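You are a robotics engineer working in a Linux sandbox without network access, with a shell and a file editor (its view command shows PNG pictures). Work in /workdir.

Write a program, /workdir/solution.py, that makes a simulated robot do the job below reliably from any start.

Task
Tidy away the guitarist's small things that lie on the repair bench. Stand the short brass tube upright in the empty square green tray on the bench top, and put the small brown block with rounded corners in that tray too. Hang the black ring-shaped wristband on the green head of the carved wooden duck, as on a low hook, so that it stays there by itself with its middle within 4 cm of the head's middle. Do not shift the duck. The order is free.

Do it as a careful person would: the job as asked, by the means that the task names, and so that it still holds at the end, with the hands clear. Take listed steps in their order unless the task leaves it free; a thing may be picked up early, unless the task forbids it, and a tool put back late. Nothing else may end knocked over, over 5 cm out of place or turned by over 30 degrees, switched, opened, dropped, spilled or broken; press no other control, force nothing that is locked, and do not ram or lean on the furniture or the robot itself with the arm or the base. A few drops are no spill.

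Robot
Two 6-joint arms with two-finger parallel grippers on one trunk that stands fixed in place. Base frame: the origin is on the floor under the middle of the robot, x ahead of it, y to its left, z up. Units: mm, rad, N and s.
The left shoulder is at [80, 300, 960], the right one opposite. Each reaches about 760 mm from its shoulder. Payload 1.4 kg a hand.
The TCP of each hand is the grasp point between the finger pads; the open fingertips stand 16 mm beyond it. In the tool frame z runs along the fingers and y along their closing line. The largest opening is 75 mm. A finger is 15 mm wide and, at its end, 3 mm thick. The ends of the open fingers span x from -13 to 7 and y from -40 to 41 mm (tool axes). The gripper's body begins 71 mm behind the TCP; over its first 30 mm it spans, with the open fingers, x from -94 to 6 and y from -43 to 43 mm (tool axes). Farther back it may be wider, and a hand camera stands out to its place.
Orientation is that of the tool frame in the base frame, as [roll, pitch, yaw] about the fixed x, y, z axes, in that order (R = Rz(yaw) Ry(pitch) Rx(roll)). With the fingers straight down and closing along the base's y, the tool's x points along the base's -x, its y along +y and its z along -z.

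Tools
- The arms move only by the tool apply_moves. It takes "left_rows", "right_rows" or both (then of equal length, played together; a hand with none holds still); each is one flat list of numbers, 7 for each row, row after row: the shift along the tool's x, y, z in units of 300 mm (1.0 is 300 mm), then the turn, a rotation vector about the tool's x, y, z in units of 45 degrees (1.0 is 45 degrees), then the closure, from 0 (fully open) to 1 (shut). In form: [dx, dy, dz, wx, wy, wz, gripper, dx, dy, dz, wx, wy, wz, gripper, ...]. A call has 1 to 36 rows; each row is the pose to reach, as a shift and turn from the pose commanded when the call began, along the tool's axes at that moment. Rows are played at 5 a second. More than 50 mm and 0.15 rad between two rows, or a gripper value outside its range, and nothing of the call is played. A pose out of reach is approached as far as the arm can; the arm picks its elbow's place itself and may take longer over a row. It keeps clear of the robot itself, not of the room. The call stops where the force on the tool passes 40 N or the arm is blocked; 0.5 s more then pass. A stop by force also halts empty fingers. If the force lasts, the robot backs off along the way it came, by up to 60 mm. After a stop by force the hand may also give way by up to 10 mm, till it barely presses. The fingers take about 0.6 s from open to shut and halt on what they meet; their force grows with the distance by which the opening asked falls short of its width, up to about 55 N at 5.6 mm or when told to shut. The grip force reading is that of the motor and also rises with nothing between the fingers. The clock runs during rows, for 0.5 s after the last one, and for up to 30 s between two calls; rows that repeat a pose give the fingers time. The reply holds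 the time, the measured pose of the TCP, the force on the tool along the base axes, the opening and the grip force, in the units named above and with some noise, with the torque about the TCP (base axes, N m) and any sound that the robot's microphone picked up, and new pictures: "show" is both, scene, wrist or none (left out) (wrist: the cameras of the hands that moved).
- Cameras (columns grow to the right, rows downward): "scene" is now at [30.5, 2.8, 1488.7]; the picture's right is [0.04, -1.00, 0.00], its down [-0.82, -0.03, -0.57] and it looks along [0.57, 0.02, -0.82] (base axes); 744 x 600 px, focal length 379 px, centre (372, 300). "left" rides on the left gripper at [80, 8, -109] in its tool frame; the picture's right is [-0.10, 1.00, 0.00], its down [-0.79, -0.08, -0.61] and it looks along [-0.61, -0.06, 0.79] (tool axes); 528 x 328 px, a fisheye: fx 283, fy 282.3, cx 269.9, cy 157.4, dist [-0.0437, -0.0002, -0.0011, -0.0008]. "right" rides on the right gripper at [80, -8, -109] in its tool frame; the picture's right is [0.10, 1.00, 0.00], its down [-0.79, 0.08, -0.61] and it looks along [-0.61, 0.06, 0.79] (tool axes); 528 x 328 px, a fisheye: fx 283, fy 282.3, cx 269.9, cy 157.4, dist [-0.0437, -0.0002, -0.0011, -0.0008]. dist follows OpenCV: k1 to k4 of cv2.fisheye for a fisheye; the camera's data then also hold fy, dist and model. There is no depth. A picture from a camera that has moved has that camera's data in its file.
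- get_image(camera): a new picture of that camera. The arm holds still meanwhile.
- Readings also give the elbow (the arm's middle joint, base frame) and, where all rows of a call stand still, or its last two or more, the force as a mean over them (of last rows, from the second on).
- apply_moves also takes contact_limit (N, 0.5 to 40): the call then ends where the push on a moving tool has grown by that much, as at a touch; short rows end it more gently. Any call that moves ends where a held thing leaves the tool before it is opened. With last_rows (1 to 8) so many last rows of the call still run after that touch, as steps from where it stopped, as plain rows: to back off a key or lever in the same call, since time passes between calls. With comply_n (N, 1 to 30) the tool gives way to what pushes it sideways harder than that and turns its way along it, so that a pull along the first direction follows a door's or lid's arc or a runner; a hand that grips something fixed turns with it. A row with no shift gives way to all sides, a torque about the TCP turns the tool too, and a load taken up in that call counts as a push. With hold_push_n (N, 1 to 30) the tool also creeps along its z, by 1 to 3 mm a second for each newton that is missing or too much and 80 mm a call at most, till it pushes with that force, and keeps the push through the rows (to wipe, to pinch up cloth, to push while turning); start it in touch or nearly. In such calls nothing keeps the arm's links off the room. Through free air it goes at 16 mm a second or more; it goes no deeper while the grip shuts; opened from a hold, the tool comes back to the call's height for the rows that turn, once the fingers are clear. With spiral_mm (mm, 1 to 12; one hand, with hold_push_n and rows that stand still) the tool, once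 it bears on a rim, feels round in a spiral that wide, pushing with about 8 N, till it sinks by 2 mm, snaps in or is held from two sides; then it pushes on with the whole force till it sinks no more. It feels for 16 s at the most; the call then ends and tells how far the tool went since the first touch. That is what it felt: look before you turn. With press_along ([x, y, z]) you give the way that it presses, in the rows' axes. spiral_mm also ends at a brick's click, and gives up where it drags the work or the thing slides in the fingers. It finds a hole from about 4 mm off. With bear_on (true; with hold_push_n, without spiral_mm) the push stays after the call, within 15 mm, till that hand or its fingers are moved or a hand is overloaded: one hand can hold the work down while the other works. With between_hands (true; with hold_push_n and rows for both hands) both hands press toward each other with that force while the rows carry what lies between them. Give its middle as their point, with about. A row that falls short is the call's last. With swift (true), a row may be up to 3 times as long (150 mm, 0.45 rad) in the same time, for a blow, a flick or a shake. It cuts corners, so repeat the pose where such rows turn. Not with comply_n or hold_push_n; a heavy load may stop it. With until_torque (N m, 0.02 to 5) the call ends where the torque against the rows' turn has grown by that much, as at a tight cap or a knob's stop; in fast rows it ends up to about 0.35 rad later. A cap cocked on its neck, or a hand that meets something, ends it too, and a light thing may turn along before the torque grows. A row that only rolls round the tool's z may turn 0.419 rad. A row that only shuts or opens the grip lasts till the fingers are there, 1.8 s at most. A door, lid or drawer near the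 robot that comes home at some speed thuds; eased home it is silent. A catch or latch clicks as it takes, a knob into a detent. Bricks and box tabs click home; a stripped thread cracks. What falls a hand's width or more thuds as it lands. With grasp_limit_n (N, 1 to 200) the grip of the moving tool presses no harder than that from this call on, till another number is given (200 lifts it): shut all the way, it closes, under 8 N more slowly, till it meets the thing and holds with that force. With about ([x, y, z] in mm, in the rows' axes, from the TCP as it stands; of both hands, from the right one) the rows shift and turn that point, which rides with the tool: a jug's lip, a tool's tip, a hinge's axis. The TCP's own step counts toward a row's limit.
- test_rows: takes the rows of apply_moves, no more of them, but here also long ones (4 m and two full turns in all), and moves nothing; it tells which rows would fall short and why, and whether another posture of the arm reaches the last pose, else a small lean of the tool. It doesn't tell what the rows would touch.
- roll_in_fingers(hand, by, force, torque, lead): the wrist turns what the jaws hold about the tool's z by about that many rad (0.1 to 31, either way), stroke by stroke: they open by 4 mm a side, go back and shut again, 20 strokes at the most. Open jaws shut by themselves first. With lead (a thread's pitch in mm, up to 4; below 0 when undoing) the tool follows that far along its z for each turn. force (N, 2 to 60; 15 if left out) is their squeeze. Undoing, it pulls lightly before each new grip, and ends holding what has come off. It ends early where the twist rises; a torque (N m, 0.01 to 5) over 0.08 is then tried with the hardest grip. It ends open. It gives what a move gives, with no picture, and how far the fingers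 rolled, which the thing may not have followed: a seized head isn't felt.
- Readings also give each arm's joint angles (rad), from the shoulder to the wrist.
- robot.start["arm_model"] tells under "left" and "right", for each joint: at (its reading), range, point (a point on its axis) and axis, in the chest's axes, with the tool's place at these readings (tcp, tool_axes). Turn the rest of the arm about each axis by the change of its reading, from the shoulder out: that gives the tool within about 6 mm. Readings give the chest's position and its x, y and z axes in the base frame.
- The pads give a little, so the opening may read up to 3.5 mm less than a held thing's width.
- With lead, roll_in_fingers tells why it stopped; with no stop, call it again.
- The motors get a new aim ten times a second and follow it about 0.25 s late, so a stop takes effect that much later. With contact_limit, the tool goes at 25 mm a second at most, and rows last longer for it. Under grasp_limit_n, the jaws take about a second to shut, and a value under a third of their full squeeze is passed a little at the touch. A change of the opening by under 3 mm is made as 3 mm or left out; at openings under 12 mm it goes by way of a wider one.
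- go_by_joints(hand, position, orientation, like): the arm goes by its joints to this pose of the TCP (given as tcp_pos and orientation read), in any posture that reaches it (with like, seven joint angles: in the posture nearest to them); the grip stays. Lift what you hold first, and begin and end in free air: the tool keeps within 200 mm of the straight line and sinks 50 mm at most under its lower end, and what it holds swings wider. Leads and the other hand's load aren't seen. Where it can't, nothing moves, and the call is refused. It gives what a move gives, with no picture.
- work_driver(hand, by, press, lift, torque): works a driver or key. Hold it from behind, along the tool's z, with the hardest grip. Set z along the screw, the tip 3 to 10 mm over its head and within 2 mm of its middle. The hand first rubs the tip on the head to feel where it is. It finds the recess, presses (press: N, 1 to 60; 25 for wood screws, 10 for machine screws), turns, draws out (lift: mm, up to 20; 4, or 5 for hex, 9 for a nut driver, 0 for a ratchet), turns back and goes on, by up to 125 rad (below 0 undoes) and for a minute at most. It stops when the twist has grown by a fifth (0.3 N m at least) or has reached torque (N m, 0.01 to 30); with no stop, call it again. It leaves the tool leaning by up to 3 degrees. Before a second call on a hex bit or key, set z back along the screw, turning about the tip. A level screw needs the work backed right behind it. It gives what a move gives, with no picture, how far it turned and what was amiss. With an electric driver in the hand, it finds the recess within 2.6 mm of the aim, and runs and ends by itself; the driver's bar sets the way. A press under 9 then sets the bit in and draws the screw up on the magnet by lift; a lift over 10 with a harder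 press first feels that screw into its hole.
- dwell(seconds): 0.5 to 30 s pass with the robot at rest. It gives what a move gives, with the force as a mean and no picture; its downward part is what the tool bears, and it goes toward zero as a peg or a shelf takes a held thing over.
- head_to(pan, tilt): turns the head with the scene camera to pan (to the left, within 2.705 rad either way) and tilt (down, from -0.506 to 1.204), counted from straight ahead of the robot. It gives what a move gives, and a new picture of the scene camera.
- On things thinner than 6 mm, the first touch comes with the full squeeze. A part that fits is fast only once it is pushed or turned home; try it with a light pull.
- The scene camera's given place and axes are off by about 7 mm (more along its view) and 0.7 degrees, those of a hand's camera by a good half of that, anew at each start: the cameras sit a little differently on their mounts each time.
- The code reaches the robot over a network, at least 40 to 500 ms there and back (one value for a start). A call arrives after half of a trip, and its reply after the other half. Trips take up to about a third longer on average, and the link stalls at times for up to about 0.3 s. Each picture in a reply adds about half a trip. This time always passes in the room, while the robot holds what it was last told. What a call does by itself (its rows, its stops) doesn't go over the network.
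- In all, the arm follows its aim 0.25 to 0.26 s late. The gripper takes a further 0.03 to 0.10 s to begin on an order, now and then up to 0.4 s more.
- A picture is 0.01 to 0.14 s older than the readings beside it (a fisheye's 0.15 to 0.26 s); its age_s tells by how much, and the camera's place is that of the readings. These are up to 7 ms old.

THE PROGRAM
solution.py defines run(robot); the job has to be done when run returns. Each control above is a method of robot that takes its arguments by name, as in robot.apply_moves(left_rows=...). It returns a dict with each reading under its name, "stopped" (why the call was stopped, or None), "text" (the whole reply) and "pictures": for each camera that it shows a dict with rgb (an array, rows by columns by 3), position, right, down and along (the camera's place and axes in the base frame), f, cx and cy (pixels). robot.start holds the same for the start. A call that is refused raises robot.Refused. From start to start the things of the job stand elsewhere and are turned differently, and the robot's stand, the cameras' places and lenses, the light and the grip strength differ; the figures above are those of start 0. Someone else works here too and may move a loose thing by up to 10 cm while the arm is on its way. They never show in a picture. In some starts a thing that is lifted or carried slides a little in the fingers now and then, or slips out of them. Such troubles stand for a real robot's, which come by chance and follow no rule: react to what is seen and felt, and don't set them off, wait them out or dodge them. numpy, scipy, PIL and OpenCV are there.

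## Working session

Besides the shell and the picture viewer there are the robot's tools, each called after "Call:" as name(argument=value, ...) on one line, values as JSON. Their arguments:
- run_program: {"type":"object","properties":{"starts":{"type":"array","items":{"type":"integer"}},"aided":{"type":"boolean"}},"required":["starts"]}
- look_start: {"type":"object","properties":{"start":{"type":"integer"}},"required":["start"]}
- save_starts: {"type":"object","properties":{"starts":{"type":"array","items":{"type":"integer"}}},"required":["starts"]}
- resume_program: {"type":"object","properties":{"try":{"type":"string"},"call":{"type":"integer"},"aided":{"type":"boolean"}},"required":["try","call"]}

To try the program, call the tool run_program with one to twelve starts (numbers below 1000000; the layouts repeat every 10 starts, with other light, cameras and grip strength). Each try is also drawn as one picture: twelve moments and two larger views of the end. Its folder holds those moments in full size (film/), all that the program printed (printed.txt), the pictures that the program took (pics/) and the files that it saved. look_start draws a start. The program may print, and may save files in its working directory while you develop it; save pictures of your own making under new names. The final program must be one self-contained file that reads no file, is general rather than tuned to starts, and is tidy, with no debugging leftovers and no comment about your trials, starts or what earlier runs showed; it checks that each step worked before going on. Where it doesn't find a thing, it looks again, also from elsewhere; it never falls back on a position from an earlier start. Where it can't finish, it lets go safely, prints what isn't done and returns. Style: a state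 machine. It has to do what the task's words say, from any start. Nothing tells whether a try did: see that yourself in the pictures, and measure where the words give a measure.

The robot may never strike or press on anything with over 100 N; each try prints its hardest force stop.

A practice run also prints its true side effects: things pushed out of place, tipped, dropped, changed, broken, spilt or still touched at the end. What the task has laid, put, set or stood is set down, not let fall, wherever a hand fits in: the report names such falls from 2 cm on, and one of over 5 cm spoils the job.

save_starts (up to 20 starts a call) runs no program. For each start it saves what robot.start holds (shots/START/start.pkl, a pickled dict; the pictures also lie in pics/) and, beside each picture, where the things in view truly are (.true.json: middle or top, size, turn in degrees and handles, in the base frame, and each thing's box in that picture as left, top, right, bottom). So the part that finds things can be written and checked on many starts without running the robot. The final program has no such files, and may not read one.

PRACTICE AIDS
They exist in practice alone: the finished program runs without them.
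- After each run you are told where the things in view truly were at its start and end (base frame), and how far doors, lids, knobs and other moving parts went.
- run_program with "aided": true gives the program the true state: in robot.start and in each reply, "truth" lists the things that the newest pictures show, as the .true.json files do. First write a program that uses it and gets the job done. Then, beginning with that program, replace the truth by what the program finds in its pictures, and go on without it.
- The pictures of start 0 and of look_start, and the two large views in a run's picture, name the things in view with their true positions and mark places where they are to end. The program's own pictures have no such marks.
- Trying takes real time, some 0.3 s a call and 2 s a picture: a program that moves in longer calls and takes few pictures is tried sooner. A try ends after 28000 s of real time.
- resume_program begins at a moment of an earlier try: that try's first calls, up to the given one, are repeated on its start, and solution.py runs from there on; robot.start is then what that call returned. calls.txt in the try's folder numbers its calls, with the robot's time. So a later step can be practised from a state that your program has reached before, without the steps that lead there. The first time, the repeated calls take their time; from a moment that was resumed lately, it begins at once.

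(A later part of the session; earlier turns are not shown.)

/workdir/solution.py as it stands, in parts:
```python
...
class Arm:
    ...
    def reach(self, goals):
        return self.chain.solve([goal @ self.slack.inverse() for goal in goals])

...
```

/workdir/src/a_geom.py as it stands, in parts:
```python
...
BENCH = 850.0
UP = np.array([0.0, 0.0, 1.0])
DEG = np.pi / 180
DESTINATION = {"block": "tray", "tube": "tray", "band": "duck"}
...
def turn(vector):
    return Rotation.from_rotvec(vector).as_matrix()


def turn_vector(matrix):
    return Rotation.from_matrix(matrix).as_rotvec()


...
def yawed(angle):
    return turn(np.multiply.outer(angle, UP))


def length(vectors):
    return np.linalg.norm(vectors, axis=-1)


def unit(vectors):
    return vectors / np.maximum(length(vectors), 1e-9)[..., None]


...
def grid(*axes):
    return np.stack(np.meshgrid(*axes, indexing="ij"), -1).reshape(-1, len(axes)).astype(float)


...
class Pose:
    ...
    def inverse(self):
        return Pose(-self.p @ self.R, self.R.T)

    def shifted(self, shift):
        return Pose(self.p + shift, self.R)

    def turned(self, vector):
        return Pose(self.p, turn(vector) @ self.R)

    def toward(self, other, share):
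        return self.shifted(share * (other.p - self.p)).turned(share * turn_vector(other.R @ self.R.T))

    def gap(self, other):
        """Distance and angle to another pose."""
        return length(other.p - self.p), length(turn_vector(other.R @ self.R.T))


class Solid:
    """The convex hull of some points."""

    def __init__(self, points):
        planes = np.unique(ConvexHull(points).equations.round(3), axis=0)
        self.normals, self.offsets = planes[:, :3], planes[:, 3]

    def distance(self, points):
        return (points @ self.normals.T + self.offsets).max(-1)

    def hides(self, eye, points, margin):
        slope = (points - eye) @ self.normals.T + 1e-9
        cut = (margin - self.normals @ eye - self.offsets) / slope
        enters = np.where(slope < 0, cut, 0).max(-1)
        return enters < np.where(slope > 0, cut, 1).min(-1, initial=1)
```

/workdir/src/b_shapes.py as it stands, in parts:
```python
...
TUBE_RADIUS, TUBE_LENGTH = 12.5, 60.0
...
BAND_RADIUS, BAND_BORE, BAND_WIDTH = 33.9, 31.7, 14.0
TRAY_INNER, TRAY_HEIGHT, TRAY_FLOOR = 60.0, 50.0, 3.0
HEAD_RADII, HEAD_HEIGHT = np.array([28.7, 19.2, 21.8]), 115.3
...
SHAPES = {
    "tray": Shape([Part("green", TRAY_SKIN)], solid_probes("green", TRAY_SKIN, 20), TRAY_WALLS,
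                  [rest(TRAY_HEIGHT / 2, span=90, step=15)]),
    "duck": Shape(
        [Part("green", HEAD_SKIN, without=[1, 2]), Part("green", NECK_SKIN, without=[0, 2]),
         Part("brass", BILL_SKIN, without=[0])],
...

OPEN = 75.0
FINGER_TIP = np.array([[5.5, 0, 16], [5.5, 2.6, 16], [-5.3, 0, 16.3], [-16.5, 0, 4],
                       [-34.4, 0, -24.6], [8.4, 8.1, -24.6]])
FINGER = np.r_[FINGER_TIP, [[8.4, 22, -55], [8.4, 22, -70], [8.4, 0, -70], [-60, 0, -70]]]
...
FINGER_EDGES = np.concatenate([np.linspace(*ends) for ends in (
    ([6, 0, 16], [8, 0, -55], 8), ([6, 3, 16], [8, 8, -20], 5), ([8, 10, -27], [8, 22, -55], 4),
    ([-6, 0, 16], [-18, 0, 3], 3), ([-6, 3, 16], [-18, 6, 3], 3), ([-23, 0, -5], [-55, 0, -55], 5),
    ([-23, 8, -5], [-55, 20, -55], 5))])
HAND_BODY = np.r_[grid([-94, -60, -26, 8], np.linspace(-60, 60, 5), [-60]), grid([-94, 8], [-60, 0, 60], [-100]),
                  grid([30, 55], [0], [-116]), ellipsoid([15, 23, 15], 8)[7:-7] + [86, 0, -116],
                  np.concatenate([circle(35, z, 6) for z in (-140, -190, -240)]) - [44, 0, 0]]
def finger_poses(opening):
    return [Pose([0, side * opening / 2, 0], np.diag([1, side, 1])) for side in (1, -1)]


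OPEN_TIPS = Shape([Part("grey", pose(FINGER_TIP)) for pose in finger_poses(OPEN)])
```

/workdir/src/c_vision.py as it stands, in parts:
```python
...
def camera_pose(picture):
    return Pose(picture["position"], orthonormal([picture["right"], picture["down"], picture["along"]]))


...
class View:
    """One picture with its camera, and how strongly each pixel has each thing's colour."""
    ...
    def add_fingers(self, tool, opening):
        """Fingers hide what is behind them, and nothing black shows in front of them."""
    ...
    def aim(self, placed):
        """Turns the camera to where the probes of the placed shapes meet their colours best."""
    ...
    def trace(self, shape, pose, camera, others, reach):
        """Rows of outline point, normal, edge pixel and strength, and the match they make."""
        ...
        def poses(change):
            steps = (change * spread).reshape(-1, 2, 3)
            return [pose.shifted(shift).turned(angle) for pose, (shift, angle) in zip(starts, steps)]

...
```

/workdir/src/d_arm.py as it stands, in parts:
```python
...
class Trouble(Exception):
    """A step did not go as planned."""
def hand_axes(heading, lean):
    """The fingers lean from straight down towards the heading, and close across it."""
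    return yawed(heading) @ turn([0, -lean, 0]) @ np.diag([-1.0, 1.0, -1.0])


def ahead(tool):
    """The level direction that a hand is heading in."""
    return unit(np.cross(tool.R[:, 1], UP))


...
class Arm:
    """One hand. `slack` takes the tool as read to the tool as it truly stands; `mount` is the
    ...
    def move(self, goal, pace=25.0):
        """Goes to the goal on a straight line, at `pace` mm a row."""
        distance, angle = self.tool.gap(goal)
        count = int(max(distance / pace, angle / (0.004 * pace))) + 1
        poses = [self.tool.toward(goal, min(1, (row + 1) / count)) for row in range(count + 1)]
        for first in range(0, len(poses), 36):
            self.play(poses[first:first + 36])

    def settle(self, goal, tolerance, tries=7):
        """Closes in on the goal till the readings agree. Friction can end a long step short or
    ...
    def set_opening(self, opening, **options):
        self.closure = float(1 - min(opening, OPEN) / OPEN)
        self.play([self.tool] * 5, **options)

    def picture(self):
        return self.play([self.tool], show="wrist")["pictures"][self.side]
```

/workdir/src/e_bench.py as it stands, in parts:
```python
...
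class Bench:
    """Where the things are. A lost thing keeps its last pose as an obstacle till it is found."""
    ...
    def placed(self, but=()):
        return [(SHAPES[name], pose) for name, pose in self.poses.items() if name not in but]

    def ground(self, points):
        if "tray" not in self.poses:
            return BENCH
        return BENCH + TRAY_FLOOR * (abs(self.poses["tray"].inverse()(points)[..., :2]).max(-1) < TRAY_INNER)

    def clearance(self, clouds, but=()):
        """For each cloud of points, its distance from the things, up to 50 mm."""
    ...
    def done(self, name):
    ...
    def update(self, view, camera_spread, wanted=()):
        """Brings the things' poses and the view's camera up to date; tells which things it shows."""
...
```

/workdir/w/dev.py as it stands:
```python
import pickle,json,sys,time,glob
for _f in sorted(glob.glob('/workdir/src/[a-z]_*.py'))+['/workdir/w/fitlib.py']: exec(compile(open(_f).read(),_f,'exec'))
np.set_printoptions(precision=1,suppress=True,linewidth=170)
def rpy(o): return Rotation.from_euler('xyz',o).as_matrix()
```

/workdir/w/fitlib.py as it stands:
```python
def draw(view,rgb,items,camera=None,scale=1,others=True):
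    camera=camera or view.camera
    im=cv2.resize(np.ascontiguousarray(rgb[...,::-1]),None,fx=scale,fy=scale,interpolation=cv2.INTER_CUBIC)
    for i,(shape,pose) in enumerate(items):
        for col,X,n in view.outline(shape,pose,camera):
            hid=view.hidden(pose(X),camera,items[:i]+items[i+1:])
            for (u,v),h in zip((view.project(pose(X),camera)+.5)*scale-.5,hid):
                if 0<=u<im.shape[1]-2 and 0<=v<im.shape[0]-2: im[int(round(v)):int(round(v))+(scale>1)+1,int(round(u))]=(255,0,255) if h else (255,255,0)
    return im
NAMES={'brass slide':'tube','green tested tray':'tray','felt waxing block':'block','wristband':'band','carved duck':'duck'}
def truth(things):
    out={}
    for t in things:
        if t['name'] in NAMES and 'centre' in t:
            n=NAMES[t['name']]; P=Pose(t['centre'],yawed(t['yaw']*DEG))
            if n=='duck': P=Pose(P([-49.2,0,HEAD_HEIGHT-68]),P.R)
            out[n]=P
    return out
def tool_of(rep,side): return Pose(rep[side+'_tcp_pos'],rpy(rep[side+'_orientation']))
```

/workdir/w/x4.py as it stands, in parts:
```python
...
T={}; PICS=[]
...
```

```bash
cd /workdir; cat > src/f_plan.py <<'E'


# ---------------------------------------------------------------- planning

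class Plan:
    """Tool poses to go through, the fingers' opening at the last, and the thing they relate to."""

    def __init__(self, stations, opening, anchor, risk=0.0):
        self.stations, self.opening, self.anchor, self.risk = stations, opening, anchor, risk


def between(stations, steps):
    return [a.toward(b, i / steps) for a, b in zip(stations, stations[1:]) for i in range(steps)] + stations[-1:]


def levelled(axes, up):
    """The axes turned the shortest way that makes their direction `up` point up."""
    now = axes @ up
    return turn(unit(np.cross(now, UP)) * np.arccos(np.clip(now[2], -1, 1))) @ axes


def nearest_axis(axes, direction):
    both = np.r_[axes, -axes]
    return both[(both @ direction).argmax()]


def lies(name, pose):
    return name == "tube" and abs(pose.R[2, 2]) < 0.7


class Planner:
    """Tries many ways for a hand, and rates each by its nearness to things and joint limits."""

    def __init__(self, bench, arms):
        self.bench, self.arms = bench, arms

    def risks(self, arm, paths, opening, load=(), but=(), scale=6.0):
        """One number for each path of tool poses; infinite where it is blocked or out of reach."""
        spare = arm.spare([pose for path in paths for pose in path]).reshape(len(paths), -1).min(1)
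        risks, fit = np.full(len(paths), np.inf), np.flatnonzero(spare > 0.02)
        if len(fit):
            hand = np.concatenate([HAND_BODY] + [pose(FINGER_EDGES) for pose in finger_poses(opening)])
            cloud = np.r_[hand, np.reshape(load, (-1, 3))]
            clouds = np.array([[pose(cloud) for pose in paths[i]] for i in fit])
            room = self.bench.clearance(clouds, but).min(1)
            heights = clouds[:, :, :len(hand), 2].min(1) - BENCH
            body = heights[:, :len(HAND_BODY)].min(1)
            risk = np.exp(-room / scale) + 0.5 * np.exp(-body / 5) + 0.5 * np.exp(-spare[fit] / 0.08)
            risks[fit] = np.where((room > 1.5) & (body > 2) & (heights.min(1) > 0), risk, np.inf)
        return risks

    def rated(self, arm, plans, load=(), but=()):
        """The plans that can be done, the safest first."""
        for opening in {plan.opening for plan in plans}:
            group = [plan for plan in plans if plan.opening == opening]
            paths = [between(plan.stations, 2) for plan in group]
            for plan, risk in zip(group, self.risks(arm, paths, opening, load, but)):
                plan.risk += risk
        return sorted((plan for plan in plans if plan.risk < np.inf), key=lambda plan: plan.risk)

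    def route(self, arm, goal):
        """Two waypoints at the lowest height that is well clear of everything."""
        def raised(pose, height):
            rise = height - pose.p[2]
            return pose.shifted(rise * UP).turned(-0.15 * DEG * rise * yawed(arm.heading(pose.p))[:, 1])

        rises = np.arange(0, 190, 15)
        lowest = max(arm.tool.p[2], goal.p[2], BENCH + 70)
        routes = [[raised(arm.tool, lowest + rise), raised(goal, lowest + rise)] for rise in rises]
        load = arm.grip(SHAPES[arm.held].corners) if arm.held else ()
        risks = self.risks(arm, [between(route, 20) for route in routes], arm.opening, load, scale=12)
        if risks.min() == np.inf:
            raise Trouble(f"there is no free way for the {arm.side} hand")
        return routes[(risks + rises / 350).argmin()]

    def holds(self, arm, name):
        """Ways to take a thing: its kind, heading, the point between the pads and the width there."""
        pose = self.bench.poses[name]
        headings = arm.heading(pose.p) + np.arange(-60, 61, 15) * DEG
        if name == "band":
            for heading in headings:
                for side in (-1, 1):
                    yield side, heading, pose.p + side * BAND_MIDDLE * yawed(heading)[:, 1], BAND_PINCH
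        elif name == "tube" and not lies(name, pose):
            for heading in headings:
                yield 0, heading, pose.p + TUBE_HOLD * UP, 2 * TUBE_RADIUS
        else:
            for index, width in enumerate(np.ptp(SHAPES[name].corners, axis=0)):
                for side in (-1, 1) if abs(pose.R[2, index]) < 0.5 else ():
                    forward = side * unit(np.cross(pose.R[:, index], UP))
                    offset = TUBE_HOLD if name == "tube" and index < 2 else 0
                    yield (index, side), np.arctan2(forward[1], forward[0]), pose.p + offset * forward, width

    def picks(self, arm, name):
        """The safest pick for each kind of hold and each lean of the hand."""
        plans, pose = [], self.bench.poses[name]
        for kind, heading, point, width in self.holds(arm, name):
            for lean in range(-32 if lies(name, pose) else 0, 62, 4):
                axes = hand_axes(heading, lean * DEG)
                tips = (point + FINGER_EDGES @ axes.T)[:, 2].min()
                back = -axes[:, 2] * [1, 1, 0]
                tool = Pose(point + max(0, self.bench.ground(pose.p) + 1.5 - tips) * (UP + 0.8 * back), axes)
                stations = [tool.shifted(70 * UP + 45 * back), tool.shifted(25 * UP), tool]
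                aside = 0.1 * (1 - np.cos(heading - arm.heading(point)))
                for margin in (30, 14):
                    plans.append(Plan(stations, min(OPEN, width + margin), name, aside))
                    plans[-1].kind, plans[-1].width = (kind, lean), width
        return list({plan.kind: plan for plan in self.rated(arm, plans)[::-1]}.values())[::-1]

    def settings(self, arm, name, grip, up, spots, swings):
        """Tool poses that rest the held thing on the spots, with its direction `up` pointing up."""
        level = levelled(hand_axes(0, np.arctan2(-up[0], -up[2])), up)
        depth = (grip(SHAPES[name].corners) @ up).min()
        for spot in spots:
            for swing in swings:
                axes = yawed(arm.heading(spot) + swing * DEG) @ level
                yield Pose((spot - axes @ grip.p) * [1, 1, 0] + (self.bench.ground(spot) - depth) * UP, axes)

    def into_tray(self, arm, name, grip, width):
        """The first thing goes to the far side, which leaves the near side to the second."""
        tray, plans = self.bench.poses["tray"], []
        first = not any(self.bench.done(other) for other in ("block", "tube"))
        up = nearest_axis(grip.R.T[2:] if name == "tube" else grid_axes(grip), USUAL_UP)
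        spots = tray(grid(*[[-30, -17, 0, 17, 30]] * 2, [0]))
        for tool in self.settings(arm, name, grip, up, spots, (-30, -15, 0, 15, 30)):
            stations = [tool.shifted(rise * UP) for rise in (TRAY_HEIGHT + 25, 12, 0)]
            crowding = 0.006 * (40 - (tool(grip.p) - tray.p) @ ahead(tool)) if first else 0
            plans += [Plan(stations, min(OPEN, width + margin), "tray", crowding + 1 / margin) for margin in (20, 10)]
        return self.rated(arm, plans, grip(SHAPES[name].corners), [name])

    def onto_duck(self, arm, name, grip, width):
        """The band is lowered along its axis, its back first, till its front meets the bill."""
        plans = []
        upright = grip if grip.R[:, 2] @ USUAL_UP > 0 else grip @ Pose(np.zeros(3), turn([np.pi, 0, 0]))
        across = upright.R[1]
        for tilt in range(0, 27, 2):
            slope = self.bench.poses["duck"] @ Pose([0.5, 0, 0], turn([0, tilt * DEG, 0]))
            for swing in range(-45, 46, 15):
                hand = Pose(np.zeros(3), yawed(swing * DEG - np.arctan2(-across[0], across[1]))) @ upright.inverse()
                stations = [slope @ hand.shifted([0, 2.5 * np.sign(hand.p[1]), height])
                            for height in (46, 30, 12, 5 - 0.45 * tilt)]
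                plans.append(Plan(stations, BAND_PINCH + 9, "duck", 0.015 * (26 - tilt)))
        return self.rated(arm, plans, but=[name])

    def onto_bench(self, arm, name, grip, width):
        """A free place from which the arm nearest to the thing's destination can take it well."""
        destination = self.bench.poses.get(DESTINATION[name], arm.tool).p
        finisher = min(self.arms, key=lambda each: length(each.chain.points[0] - destination))
        up, plans = nearest_axis(grid_axes(grip), USUAL_UP), []
        spots = grid(range(465, 600, 40), range(-330, 340, 55), [BENCH])
        for tool in self.settings(arm, name, grip, up, spots, range(-90, 91, 30)):
            pose = tool @ grip
            spoke = (pose.p - finisher.chain.points[0]) * [1, 1, 0]
            awkward = ((length(spoke) - 420) / 200) ** 2 + lies(name, pose) * 2 * (unit(spoke) @ pose.R[:, 2]) ** 2
            awkward += np.exp(-self.bench.clearance(pose.p[None] + 20 * UP, [name]) / 25)
            if self.bench.ground(pose.p) == BENCH:
                stations = [tool.shifted(rise * UP) for rise in (60, 12, 0)]
                plans.append(Plan(stations, min(OPEN, width + 16), None, awkward))
        return self.rated(arm, plans, grip(SHAPES[name].corners), [name])

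    def places(self, arm, name, grip, width, direct):
        method = self.onto_bench if not direct else self.onto_duck if name == "band" else self.into_tray
        return method(arm, name, grip, width)

    def transfer(self, name, direct):
        """The pick that, with its best place, is the safest way to move a thing: risk, arm, pick."""
        best = np.inf, None, None
        for arm in self.arms:
            for pick in self.picks(arm, name):
                if pick.risk < best[0] - 0.1:
                    grip = pick.stations[-1].inverse() @ self.bench.poses[name]
                    for place in self.places(arm, name, grip, pick.width, direct)[:1]:
                        best = min(best, (pick.risk + place.risk, arm, pick), key=lambda each: each[0])
        return best
E
sed -i 's/grid_axes(grip)/grip.R.T/' src/f_plan.py
cat > src/g_job.py <<'E'


# ---------------------------------------------------------------- the job

GRIP_FORCE = 30
HEAD_POSES = ((0.0, 0.9), (0.3, 0.8), (-0.3, 0.8))
MOST_STEPS, MOST_SETBACKS = 160, 14
UNDONE = {"block": "the block is not in the tray", "tube": "the tube does not stand in the tray",
          "band": "the wristband does not hang on the duck's head"}


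class Job:
    """The state machine. Each state is a method that returns the next one."""

    def __init__(self, robot):
        self.robot = robot
        self.arms = [Arm(robot, "right"), Arm(robot, "left")]
        self.bench = Bench()
        self.planner = Planner(self.bench, self.arms)
        self.arm, self.name, self.plan = self.arms[0], None, None
        self.trail, self.surveyed, self.giving_up = [], False, False

    def run(self):
        state, setbacks = self.survey, 0
        for step in range(MOST_STEPS):
            self.giving_up = step > MOST_STEPS - 15 or setbacks > MOST_SETBACKS
            try:
                state = state()
            except (Trouble, self.robot.Refused) as trouble:
                print(f"{state.__name__}: {trouble}")
                state, setbacks = self.recover, setbacks + 1
            if state is None or setbacks > MOST_SETBACKS + 4:
                break
        undone = [text for name, text in UNDONE.items() if not self.bench.done(name)]
        print("Not done: " + "; ".join(undone) if undone else "Done.")

    # ---- states

    def survey(self):
        """Looks over the bench with the head, and with the hands for what that does not show."""
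        free = [arm for arm in self.arms if not arm.held]
        for arm in free:
            self.park(arm)
        for pan, tilt in HEAD_POSES:
            picture = self.robot.head_to(pan=pan, tilt=tilt)["pictures"]["scene"]
            self.bench.update(View(picture, camera_pose(picture)), np.repeat([6, 0.6 * DEG], 3),
                              () if self.arm.held else SHAPES)
            if not self.bench.lost:
                break
        if self.arm.held:
            return self.carry
        for arm, swing in [(arm, swing) for swing in (25, 0) for arm in free]:
            if self.bench.lost:
                self.overlook(arm, swing)
                self.park(arm)
        self.surveyed = True
        return self.choose

    def choose(self):
        """Decides on the next thing and the hand for it; a detour by the bench is the last resort."""
        names = [name for name, destination in DESTINATION.items() if not self.giving_up
                 and not self.bench.done(name) and not self.bench.lost & {name, destination}]
        if not self.surveyed and (self.bench.lost or not names):
            return self.survey
        for direct in (True, False):
            options = []
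            for name in names:
                risk, arm, pick = self.planner.transfer(name, direct)
                options += [(risk + 0.15 * len(options), name, arm, pick)] if pick else []
                if risk < 0.8:
                    break
            if options:
                _, self.name, self.arm, self.plan = min(options, key=lambda each: each[0])
                return self.approach
        return None if self.surveyed else self.survey

    def approach(self):
        for arm in self.arms:
            if arm is not self.arm:
                self.park(arm)
        if self.arm.mount is None:
            self.overlook(self.arm, 25)
            return self.choose
        self.surveyed = False
        self.arm.set_opening(self.plan.opening)
        return self.grasp if self.follow(self.plan.stations) else self.choose

    def grasp(self):
        arm, width = self.arm, self.plan.width
        arm.set_opening(0, grasp_limit_n=GRIP_FORCE)
        if not max(1.5, width - 6) < arm.opening < width + 6:
            raise Trouble(f"the fingers closed to {arm.opening:.0f} mm on the {self.name}")
        arm.grip = arm.tool.inverse() @ self.bench.poses.pop(self.name)
        arm.grip.p[1] = np.sign(arm.grip.p[1]) * BAND_MIDDLE if self.name == "band" else 0
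        arm.held, arm.held_width, self.trail = self.name, arm.opening, []
        return self.lift

    def lift(self):
        self.arm.settle(self.arm.tool.shifted(30 * UP), 6)
        self.look(self.arm)
        return self.carry

    def carry(self):
        """Takes the held thing to its destination or, failing that, to a free place."""
        arm = self.arm
        direct = not self.giving_up and DESTINATION[arm.held] not in self.bench.lost
        load = arm, arm.held, arm.grip, arm.held_width
        plans = (direct and self.planner.places(*load, True)) or self.planner.places(*load, False)
        if not plans:
            raise Trouble(f"there is no place for the {arm.held}")
        self.plan = plans[0]
        return self.release if self.follow(self.plan.stations) else self.carry

    def release(self):
        arm, name = self.arm, self.arm.held
        pose = arm.tool @ arm.grip
        if self.plan.anchor != "duck":
            pose.R = levelled(pose.R, nearest_axis(np.eye(3), pose.R[2]))
            pose.p[2] += self.bench.ground(pose.p) - pose(SHAPES[name].corners)[:, 2].min()
        self.bench.poses[name], arm.held = pose, None
        arm.set_opening(self.plan.opening)
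        self.withdraw()
        self.look(arm, name)
        return self.choose

    def recover(self):
        """Takes the hand back into free air, and looks at the bench anew."""
        arm = self.arm
        if arm.slipped:
            self.bench.lost.add(arm.held)
            arm.held = None
        if not arm.held and arm.closure == 1:
            arm.set_opening(arm.opening + 14)
        self.withdraw()
        return self.survey

    # ---- steps that the states share

    def look(self, arm, wanted=None):
        """Measures the held thing, the things on the bench and the hand's true pose."""
        view = View(arm.picture(), arm.tool @ arm.mount)
        view.add_fingers(arm.tool, arm.opening)
        if arm.held:
            self.measure_grip(arm, view)
        shown = self.bench.update(view, np.repeat([3, 0.5 * DEG], 3), [wanted])
        arm.slack = arm.reading.inverse() @ view.camera @ arm.mount.inverse()
        return wanted is None or wanted in shown

    def measure_grip(self, arm, view):
        """Follows the held thing, which may slide and turn between the pads."""
        shape, spread = SHAPES[arm.held], np.array([4, 1.5, 4, 0.05, 0.15, 0.05])
        others = [(each, arm.tool.inverse() @ pose) for each, pose in self.bench.placed(self.bench.lost)]
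        _, (best,) = view.fit(arm.mount, [(shape, arm.grip, spread)], TRACKING, others=others)
        for x, z, angle in grid([-8, 8], [-8, 8], [-0.5, 0, 0.5]) if best.quality < SURE else ():
            slid = Pose([x, 0, z], turn([0, angle, 0])) @ arm.grip
            _, (match,) = view.fit(arm.mount, [(shape, slid, spread)], TRACKING, others=others)
            if match.quality > best.quality + 0.1 and match.visible > 0.25:
                best = match
        if best.quality > SEEN and best.visible > 0.25:
            arm.grip = best.pose
        view.screens += [(solid, arm.mount.inverse() @ arm.grip) for solid in shape.solids]

    def overlook(self, arm, swing):
        """Looks over the bench from above. The first such look calibrates camera and arm."""
        heading = -arm.outward * swing * DEG
        position = (arm.chain.points[0] + 370 * yawed(heading)[:, 0]) * [1, 1, 0] + (BENCH + 205) * UP
        arm.set_opening(OPEN)
        self.travel(arm, Pose(position, hand_axes(heading, 28 * DEG)))
        if arm.mount is not None:
            self.look(arm)
            return
        picture = arm.picture()
        view = View(picture, camera_pose(picture))
        view.camera, _ = view.fit(view.camera, [(OPEN_TIPS, arm.tool, np.zeros(6))], (20,) + TRACKING,
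                                  np.repeat([4, 0.3 * DEG], 3))
        mount = arm.tool.inverse() @ view.camera
        view.add_fingers(arm.tool, arm.opening)
        view.aim(self.bench.placed(self.bench.lost))
        if len(self.bench.update(view, np.repeat([10, 2 * DEG], 3))) < 2:
            raise Trouble(f"the {arm.side} hand's camera does not show the things")
        arm.mount, arm.slack = mount, arm.reading.inverse() @ view.camera @ mount.inverse()

    def travel(self, arm, goal):
        up, over = self.planner.route(arm, goal)
        arm.settle(up, 7)
        arm.move(over)
        arm.settle(goal, 7)

    def park(self, arm):
        goal = Pose([300, arm.outward * 400, BENCH + 190], hand_axes(arm.outward * 22 * DEG, 20 * DEG))
        if arm.tool.gap(goal)[0] > 30:
            self.travel(arm, goal)

    def follow(self, stations):
        """Goes through the stations with a look at each. They follow small changes of the anchor
        and the grip; after a large one the hand withdraws, and the answer is False."""
        arm, anchor = self.arm, self.plan.anchor

        def frames():
            return self.bench.poses.get(anchor, ORIGIN), arm.grip if arm.held else ORIGIN

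        def goal(station):
            (anchor_then, grip_then), (anchor_now, grip_now) = planned, frames()
            return anchor_now @ anchor_then.inverse() @ station @ grip_then @ grip_now.inverse()

        planned = frames()
        self.travel(arm, stations[0])
        for station in stations:
            touching = station is stations[-1] and arm.held
            for _ in range(3):
                if station is not stations[0]:
                    arm.settle(goal(station).shifted(-UP if touching else 0), 1.5, 4 if touching else 7)
                if not self.look(arm, anchor):
                    raise Trouble(f"the {anchor} is not where it was")
                distance, angle = station.gap(goal(station))
                if distance > 12 or angle > 8 * DEG:
                    self.withdraw()
                    return False
                if station is stations[0] or arm.tool.gap(goal(station))[0] < 3.5:
                    break
            self.trail.append(arm.tool)
        return True

    def withdraw(self):
        """Goes back the way that the hand came."""
        trail, self.trail = self.trail, []
        for pose in trail[::-1]:
            if pose.p[2] > self.arm.tool.p[2] + 20:
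                self.arm.settle(pose, 4.5)


def run(robot):
    Job(robot).run()
E
python3 - <<'E'
s=open('/workdir/src/b_shapes.py').read()
s=s.replace('''TRAY_INNER, TRAY_HEIGHT''','''BAND_MIDDLE, BAND_PINCH, TUBE_HOLD = 32.5, 4.0, 12.0
TRAY_INNER, TRAY_HEIGHT''',1)
s=s.replace('''OPEN = 75.0
''','''OPEN = 75.0
USUAL_UP = np.array([-np.sin(35 * DEG), 0, -np.cos(35 * DEG)])
''')
open('/workdir/src/b_shapes.py','w').write(s)
s=open('/workdir/src/a_geom.py').read()
s=s.replace('''class Solid:''','''ORIGIN = Pose(np.zeros(3))


class Solid:''')
open('/workdir/src/a_geom.py','w').write(s)
E
cat > w/log.py <<'E'
# development logging wrapper
import pickle,time,traceback
np.set_printoptions(precision=1,suppress=True,linewidth=200)
LOG=open('log.txt','w'); SNAP=[]; LAST={'t':0,'truth':[]}
def say(*a): print(f"{LAST['t']:5.0f}",*a,file=LOG,flush=True)
class Spy:
    def __init__(s,r): s._r=r; s.start=r.start; s.Refused=r.Refused; s.n=0
    def __getattr__(s,k):
        f=getattr(s._r,k)
        def g(**kw):
            rep=f(**kw); s.n+=1; LAST['t']=rep.get('time_s',0); LAST['n']=s.n; LAST['rep']=rep
            if rep.get('pictures'): LAST['truth']=rep.get('truth',[]); LAST['pic']=list(rep['pictures'].values())[0]
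            if rep.get('stopped'): say('STOP',rep['stopped'])
            for l in rep['text'].split('\n'):
                if 'sound' in l or 'heard' in l: say('SOUND',l)
            return rep
        return g
def flat(p): return None if p is None else (p.p.copy(),p.R.copy())
def tru(n):
    for t in LAST['truth']:
        if NAMES.get(t['name'])==n and 'centre' in t: return t
_upd=Bench.update; _align=Bench.align; _mg=Job.measure_grip
def align(s,*a):
    m=_align(s,*a); LAST['m']=m; return m
def upd(s,view,spread,wanted=()):
    j=LAST['job']; a=j.arm; c0=view.camera; t0=time.process_time()
    SNAP.append(dict(pic=LAST['pic'],camera=flat(c0),spread=spread,wanted=list(wanted),poses={n:flat(p) for n,p in s.poses.items()},lost=set(s.lost),opening=a.opening,mount=flat(a.mount),tool=flat(a.tool),held=a.held,grip=flat(a.grip),truth=LAST['truth'],call=LAST['n']))
    r=_upd(s,view,spread,wanted); T=truth(LAST['truth']); SNAP[-1].update(after={n:flat(p) for n,p in s.poses.items()},camera_after=flat(view.camera))
    w=[n for n in wanted if n in s.poses][:1] if len(wanted)==1 else []
    say(f"  look#{len(SNAP)-1} c{LAST['n']}",'scene' if view.fisheye is None else f'd{view.camera.p-c0.p} {length(turn_vector(view.camera.R@c0.R.T))/DEG:.1f}',
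        ' '.join(f"{n}:{m.quality:.2f}/{m.visible:.1f}" for n,m in LAST['m'].items() if m.visible>.15),'LOST '+','.join(s.lost) if s.lost else '',
        *[f'{n}@{s.poses[n].p}'+(f' e{s.poses[n].p-T[n].p}' if n in T else '') for n in w],f'{time.process_time()-t0:.1f}s'); return r
def mg(s,arm,view):
    g=arm.grip; _mg(s,arm,view); W=arm.tool@arm.grip; t=tru(arm.held)
    m=view.trace(SHAPES[arm.held],arm.grip,arm.mount,[],2)[1] if False else None
    say('    grip',arm.grip.p,'d',arm.grip.p-g.p,turn_vector(arm.grip.R@g.R.T)/DEG,'SAME' if g is arm.grip else '',f'w{arm.opening} at',W.p,f'tilt{np.arccos(min(1,abs(W.R[2,2])))/DEG:.0f}',(t['centre'],t['tilt']) if t else '')
Bench.update=upd; Bench.align=align; Job.measure_grip=mg
def wrap(name):
    f=getattr(Job,name)
    def g(s):
        t0=time.process_time(); say(name.upper(),f"c{LAST.get('n')}")
        try: r=f(s)
        except Exception as e: say('  TROUBLE',repr(e)); raise
        p=s.plan
        if name in('choose','carry') and p and r:
            t=p.stations[-1]; say(f'  plan {s.name} {s.arm.side} {p.anchor} risk {p.risk:.2f} open {p.opening:.0f} at',t.p,f'lean {np.arctan2(t.R[:,2]@ahead(t),-t.R[2,2])/DEG:.0f} head {np.arctan2(*ahead(t)[1::-1])/DEG:.0f} {time.process_time()-t0:.1f}s', 'err' if name=='carry' else '', s.arm.tool.p-t.p if name=='carry' else '')
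        return r
    g.__name__=name; setattr(Job,name,g)
for _n in ('survey','choose','approach','grasp','lift','carry','release','recover'): wrap(_n)
def run(robot):
    job=Job(Spy(robot)); LAST['job']=job
    try: job.run()
    finally:
        say('END',{n:job.bench.done(n) for n in DESTINATION},[(n,tru(n)['centre'],tru(n)['tilt']) for n in SHAPES if tru(n)]); pickle.dump(SNAP,open('snap.pkl','wb'))
E
cat > w/p1.py <<'E'
exec(open('w/dev.py').read())
class R: pass
for s in range(10):
    r=R(); r.start=pickle.load(open(f'shots/{s}/start.pkl','rb')); job=Job(r)
    log=pickle.load(open(f'runs/004_start{s if s>4 else s+10}/log.pkl','rb')); T=truth([l[4] for l in log if l[0]=='head'][0]['truth'])
    job.bench.poses=T; job.bench.lost=set(); line=''
    for n in DESTINATION:
        t0=time.time(); risk,arm,p=job.planner.transfer(n,True)
        if p is None: line+=f'{n} NONE | '; continue
        t=p.stations[-1]; g=t.inverse()@T[n]; pl=job.planner.places(arm,n,g,p.width,True)[0]; P=pl.stations[-1]@g; L=T[DESTINATION[n]].inverse()@P
        line+=f'{n} {arm.side[0]} {p.risk:.2f}+{pl.risk:.2f} {p.kind} h{np.arctan2(*ahead(t)[1::-1])/DEG:.0f} o{p.opening:.0f}/{pl.opening:.0f} {L.p[:2].round()} t{np.arccos(min(1,L.R[2,2]))/DEG:.0f} {time.time()-t0:.1f}s| '; T[n]=P
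    print(s,line)
E
python3 w/p1.py
```

```text
0 block r 0.13+0.37 ((1, -1), 36) h-44 o65/45 [17.  0.] t0 4.5s| tube r 0.12+0.40 (0, 48) h22 o55/45 [-30. -17.] t0 1.5s| band l 0.33+0.45 (1, 48) h-33 o34/13 [-1.  2.] t22 2.2s| 
1 block NONE | tube r 0.08+0.23 (0, 48) h30 o55/45 [17.  0.] t0 2.8s| band l 0.24+0.49 (1, 44) h-29 o34/13 [-1.  2.] t20 2.3s| 
2 block r 0.09+0.41 ((1, 1), 40) h57 o65/45 [17.  0.] t0 4.8s| tube r 0.11+0.46 (0, 52) h25 o55/45 [-30.  17.] t0 1.3s| band l 0.24+0.49 (1, 44) h-29 o34/13 [-1.  2.] t20 2.3s| 
3 block r 0.09+0.42 ((1, 1), 40) h-3 o65/55 [17.  0.] t0 5.0s| tube r 0.32+0.39 (0, 48) h7 o39/45 [-30.   0.] t0 1.5s| band l 0.24+0.47 (1, 44) h-25 o34/13 [-1.  2.] t22 2.3s| 
4 block r 0.19+0.41 ((1, -1), 40) h103 o65/45 [17.  0.] t0 5.2s| tube r 0.10+0.31 (0, 36) h40 o55/45 [-30.  17.] t0 2.3s| band l 0.24+0.49 (1, 44) h-29 o34/13 [-1.  2.] t20 2.4s| 
5 block r 0.14+0.33 ((1, -1), 32) h82 o65/55 [17.  0.] t0 4.8s| tube r 0.09+0.26 (0, 24) h52 o55/45 [-30.  17.] t0 3.7s| band l 0.23+0.37 (1, 44) h-32 o34/13 [-2.  2.] t26 2.8s| 
6 block r 0.17+0.41 ((1, 1), 40) h-37 o65/45 [17.  0.] t0 4.1s| tube r 0.09+0.30 (0, 32) h25 o55/45 [-30.  17.] t0 2.5s| band l 0.24+0.49 (1, 44) h-29 o34/13 [-1.  2.] t20 2.3s| 
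7 block r 0.11+0.33 ((1, 1), 32) h-20 o65/55 [17.  0.] t0 4.5s| tube r 0.09+0.26 (0, 24) h35 o55/45 [-30.  17.] t0 3.6s| band l 0.23+0.37 (1, 44) h-32 o34/13 [-2.  2.] t26 2.8s| 
8 block r 0.11+0.42 ((1, 1), 40) h7 o65/55 [17.  0.] t0 3.5s| tube r 0.09+0.36 (0, 36) h34 o55/45 [-30.   0.] t0 2.9s| band l 0.24+0.47 (1, 44) h-25 o34/13 [-1.  2.] t22 2.3s| 
9 block r 0.09+0.41 ((1, -1), 40) h-5 o65/45 [17.  0.] t0 4.7s| tube r 0.08+0.30 (0, 32) h15 o55/45 [-30.  17.] t0 2.7s| band l 0.24+0.49 (1, 44) h-29 o34/13 [-1.  2.] t20 2.3s| 
```

```bash
cd /workdir && ls && wc -l src/* && cat w/mk.sh && cat w/log.py
```

```text
pics
runs
shots
solution.py
src
start0
w
  109 src/a_geom.py
   99 src/b_shapes.py
  215 src/c_vision.py
  129 src/d_arm.py
  110 src/e_bench.py
  174 src/f_plan.py
  233 src/g_job.py
 1069 total
#!/bin/bash
cd /workdir; cat src/[a-z]_*.py w/fitlib.py "$@" > solution.py
# development logging wrapper
import pickle,time,traceback
np.set_printoptions(precision=1,suppress=True,linewidth=200)
LOG=open('log.txt','w'); SNAP=[]; LAST={'t':0,'truth':[]}
def say(*a): print(f"{LAST['t']:5.0f}",*a,file=LOG,flush=True)
class Spy:
    def __init__(s,r): s._r=r; s.start=r.start; s.Refused=r.Refused; s.n=0
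    def __getattr__(s,k):
        f=getattr(s._r,k)
        def g(**kw):
            rep=f(**kw); s.n+=1; LAST['t']=rep.get('time_s',0); LAST['n']=s.n; LAST['rep']=rep
            if rep.get('pictures'): LAST['truth']=rep.get('truth',[]); LAST['pic']=list(rep['pictures'].values())[0]
            if rep.get('stopped'): say('STOP',rep['stopped'])
            for l in rep['text'].split('\n'):
                if 'sound' in l or 'heard' in l: say('SOUND',l)
            return rep
        return g
def flat(p): return None if p is None else (p.p.copy(),p.R.copy())
def tru(n):
    for t in LAST['truth']:
        if NAMES.get(t['name'])==n and 'centre' in t: return t
_upd=Bench.update; _align=Bench.align; _mg=Job.measure_grip
def align(s,*a):
    m=_align(s,*a); LAST['m']=m; return m
def upd(s,view,spread,wanted=()):
    j=LAST['job']; a=j.arm; c0=view.camera; t0=time.process_time()
    SNAP.append(dict(pic=LAST['pic'],camera=flat(c0),spread=spread,wanted=list(wanted),poses={n:flat(p) for n,p in s.poses.items()},lost=set(s.lost),opening=a.opening,mount=flat(a.mount),tool=flat(a.tool),held=a.held,grip=flat(a.grip),truth=LAST['truth'],call=LAST['n']))
    r=_upd(s,view,spread,wanted); T=truth(LAST['truth']); SNAP[-1].update(after={n:flat(p) for n,p in s.poses.items()},camera_after=flat(view.camera))
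    w=[n for n in wanted if n in s.poses][:1] if len(wanted)==1 else []
    say(f"  look#{len(SNAP)-1} c{LAST['n']}",'scene' if view.fisheye is None else f'd{view.camera.p-c0.p} {length(turn_vector(view.camera.R@c0.R.T))/DEG:.1f}',
        ' '.join(f"{n}:{m.quality:.2f}/{m.visible:.1f}" for n,m in LAST['m'].items() if m.visible>.15),'LOST '+','.join(s.lost) if s.lost else '',
        *[f'{n}@{s.poses[n].p}'+(f' e{s.poses[n].p-T[n].p}' if n in T else '') for n in w],f'{time.process_time()-t0:.1f}s'); return r
def mg(s,arm,view):
    g=arm.grip; _mg(s,arm,view); W=arm.tool@arm.grip; t=tru(arm.held)
    m=view.trace(SHAPES[arm.held],arm.grip,arm.mount,[],2)[1] if False else None
    say('    grip',arm.grip.p,'d',arm.grip.p-g.p,turn_vector(arm.grip.R@g.R.T)/DEG,'SAME' if g is arm.grip else '',f'w{arm.opening} at',W.p,f'tilt{np.arccos(min(1,abs(W.R[2,2])))/DEG:.0f}',(t['centre'],t['tilt']) if t else '')
Bench.update=upd; Bench.align=align; Job.measure_grip=mg
def wrap(name):
    f=getattr(Job,name)
    def g(s):
        t0=time.process_time(); say(name.upper(),f"c{LAST.get('n')}")
        try: r=f(s)
        except Exception as e: say('  TROUBLE',repr(e)); raise
        p=s.plan
        if name in('choose','carry') and p and r:
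            t=p.stations[-1]; say(f'  plan {s.name} {s.arm.side} {p.anchor} risk {p.risk:.2f} open {p.opening:.0f} at',t.p,f'lean {np.arctan2(t.R[:,2]@ahead(t),-t.R[2,2])/DEG:.0f} head {np.arctan2(*ahead(t)[1::-1])/DEG:.0f} {time.process_time()-t0:.1f}s', 'err' if name=='carry' else '', s.arm.tool.p-t.p if name=='carry' else '')
        return r
    g.__name__=name; setattr(Job,name,g)
for _n in ('survey','choose','approach','grasp','lift','carry','release','recover'): wrap(_n)
def run(robot):
    job=Job(Spy(robot)); LAST['job']=job
    try: job.run()
    finally:
        say('END',{n:job.bench.done(n) for n in DESTINATION},[(n,tru(n)['centre'],tru(n)['tilt']) for n in SHAPES if tru(n)]); pickle.dump(SNAP,open('snap.pkl','wb'))
```

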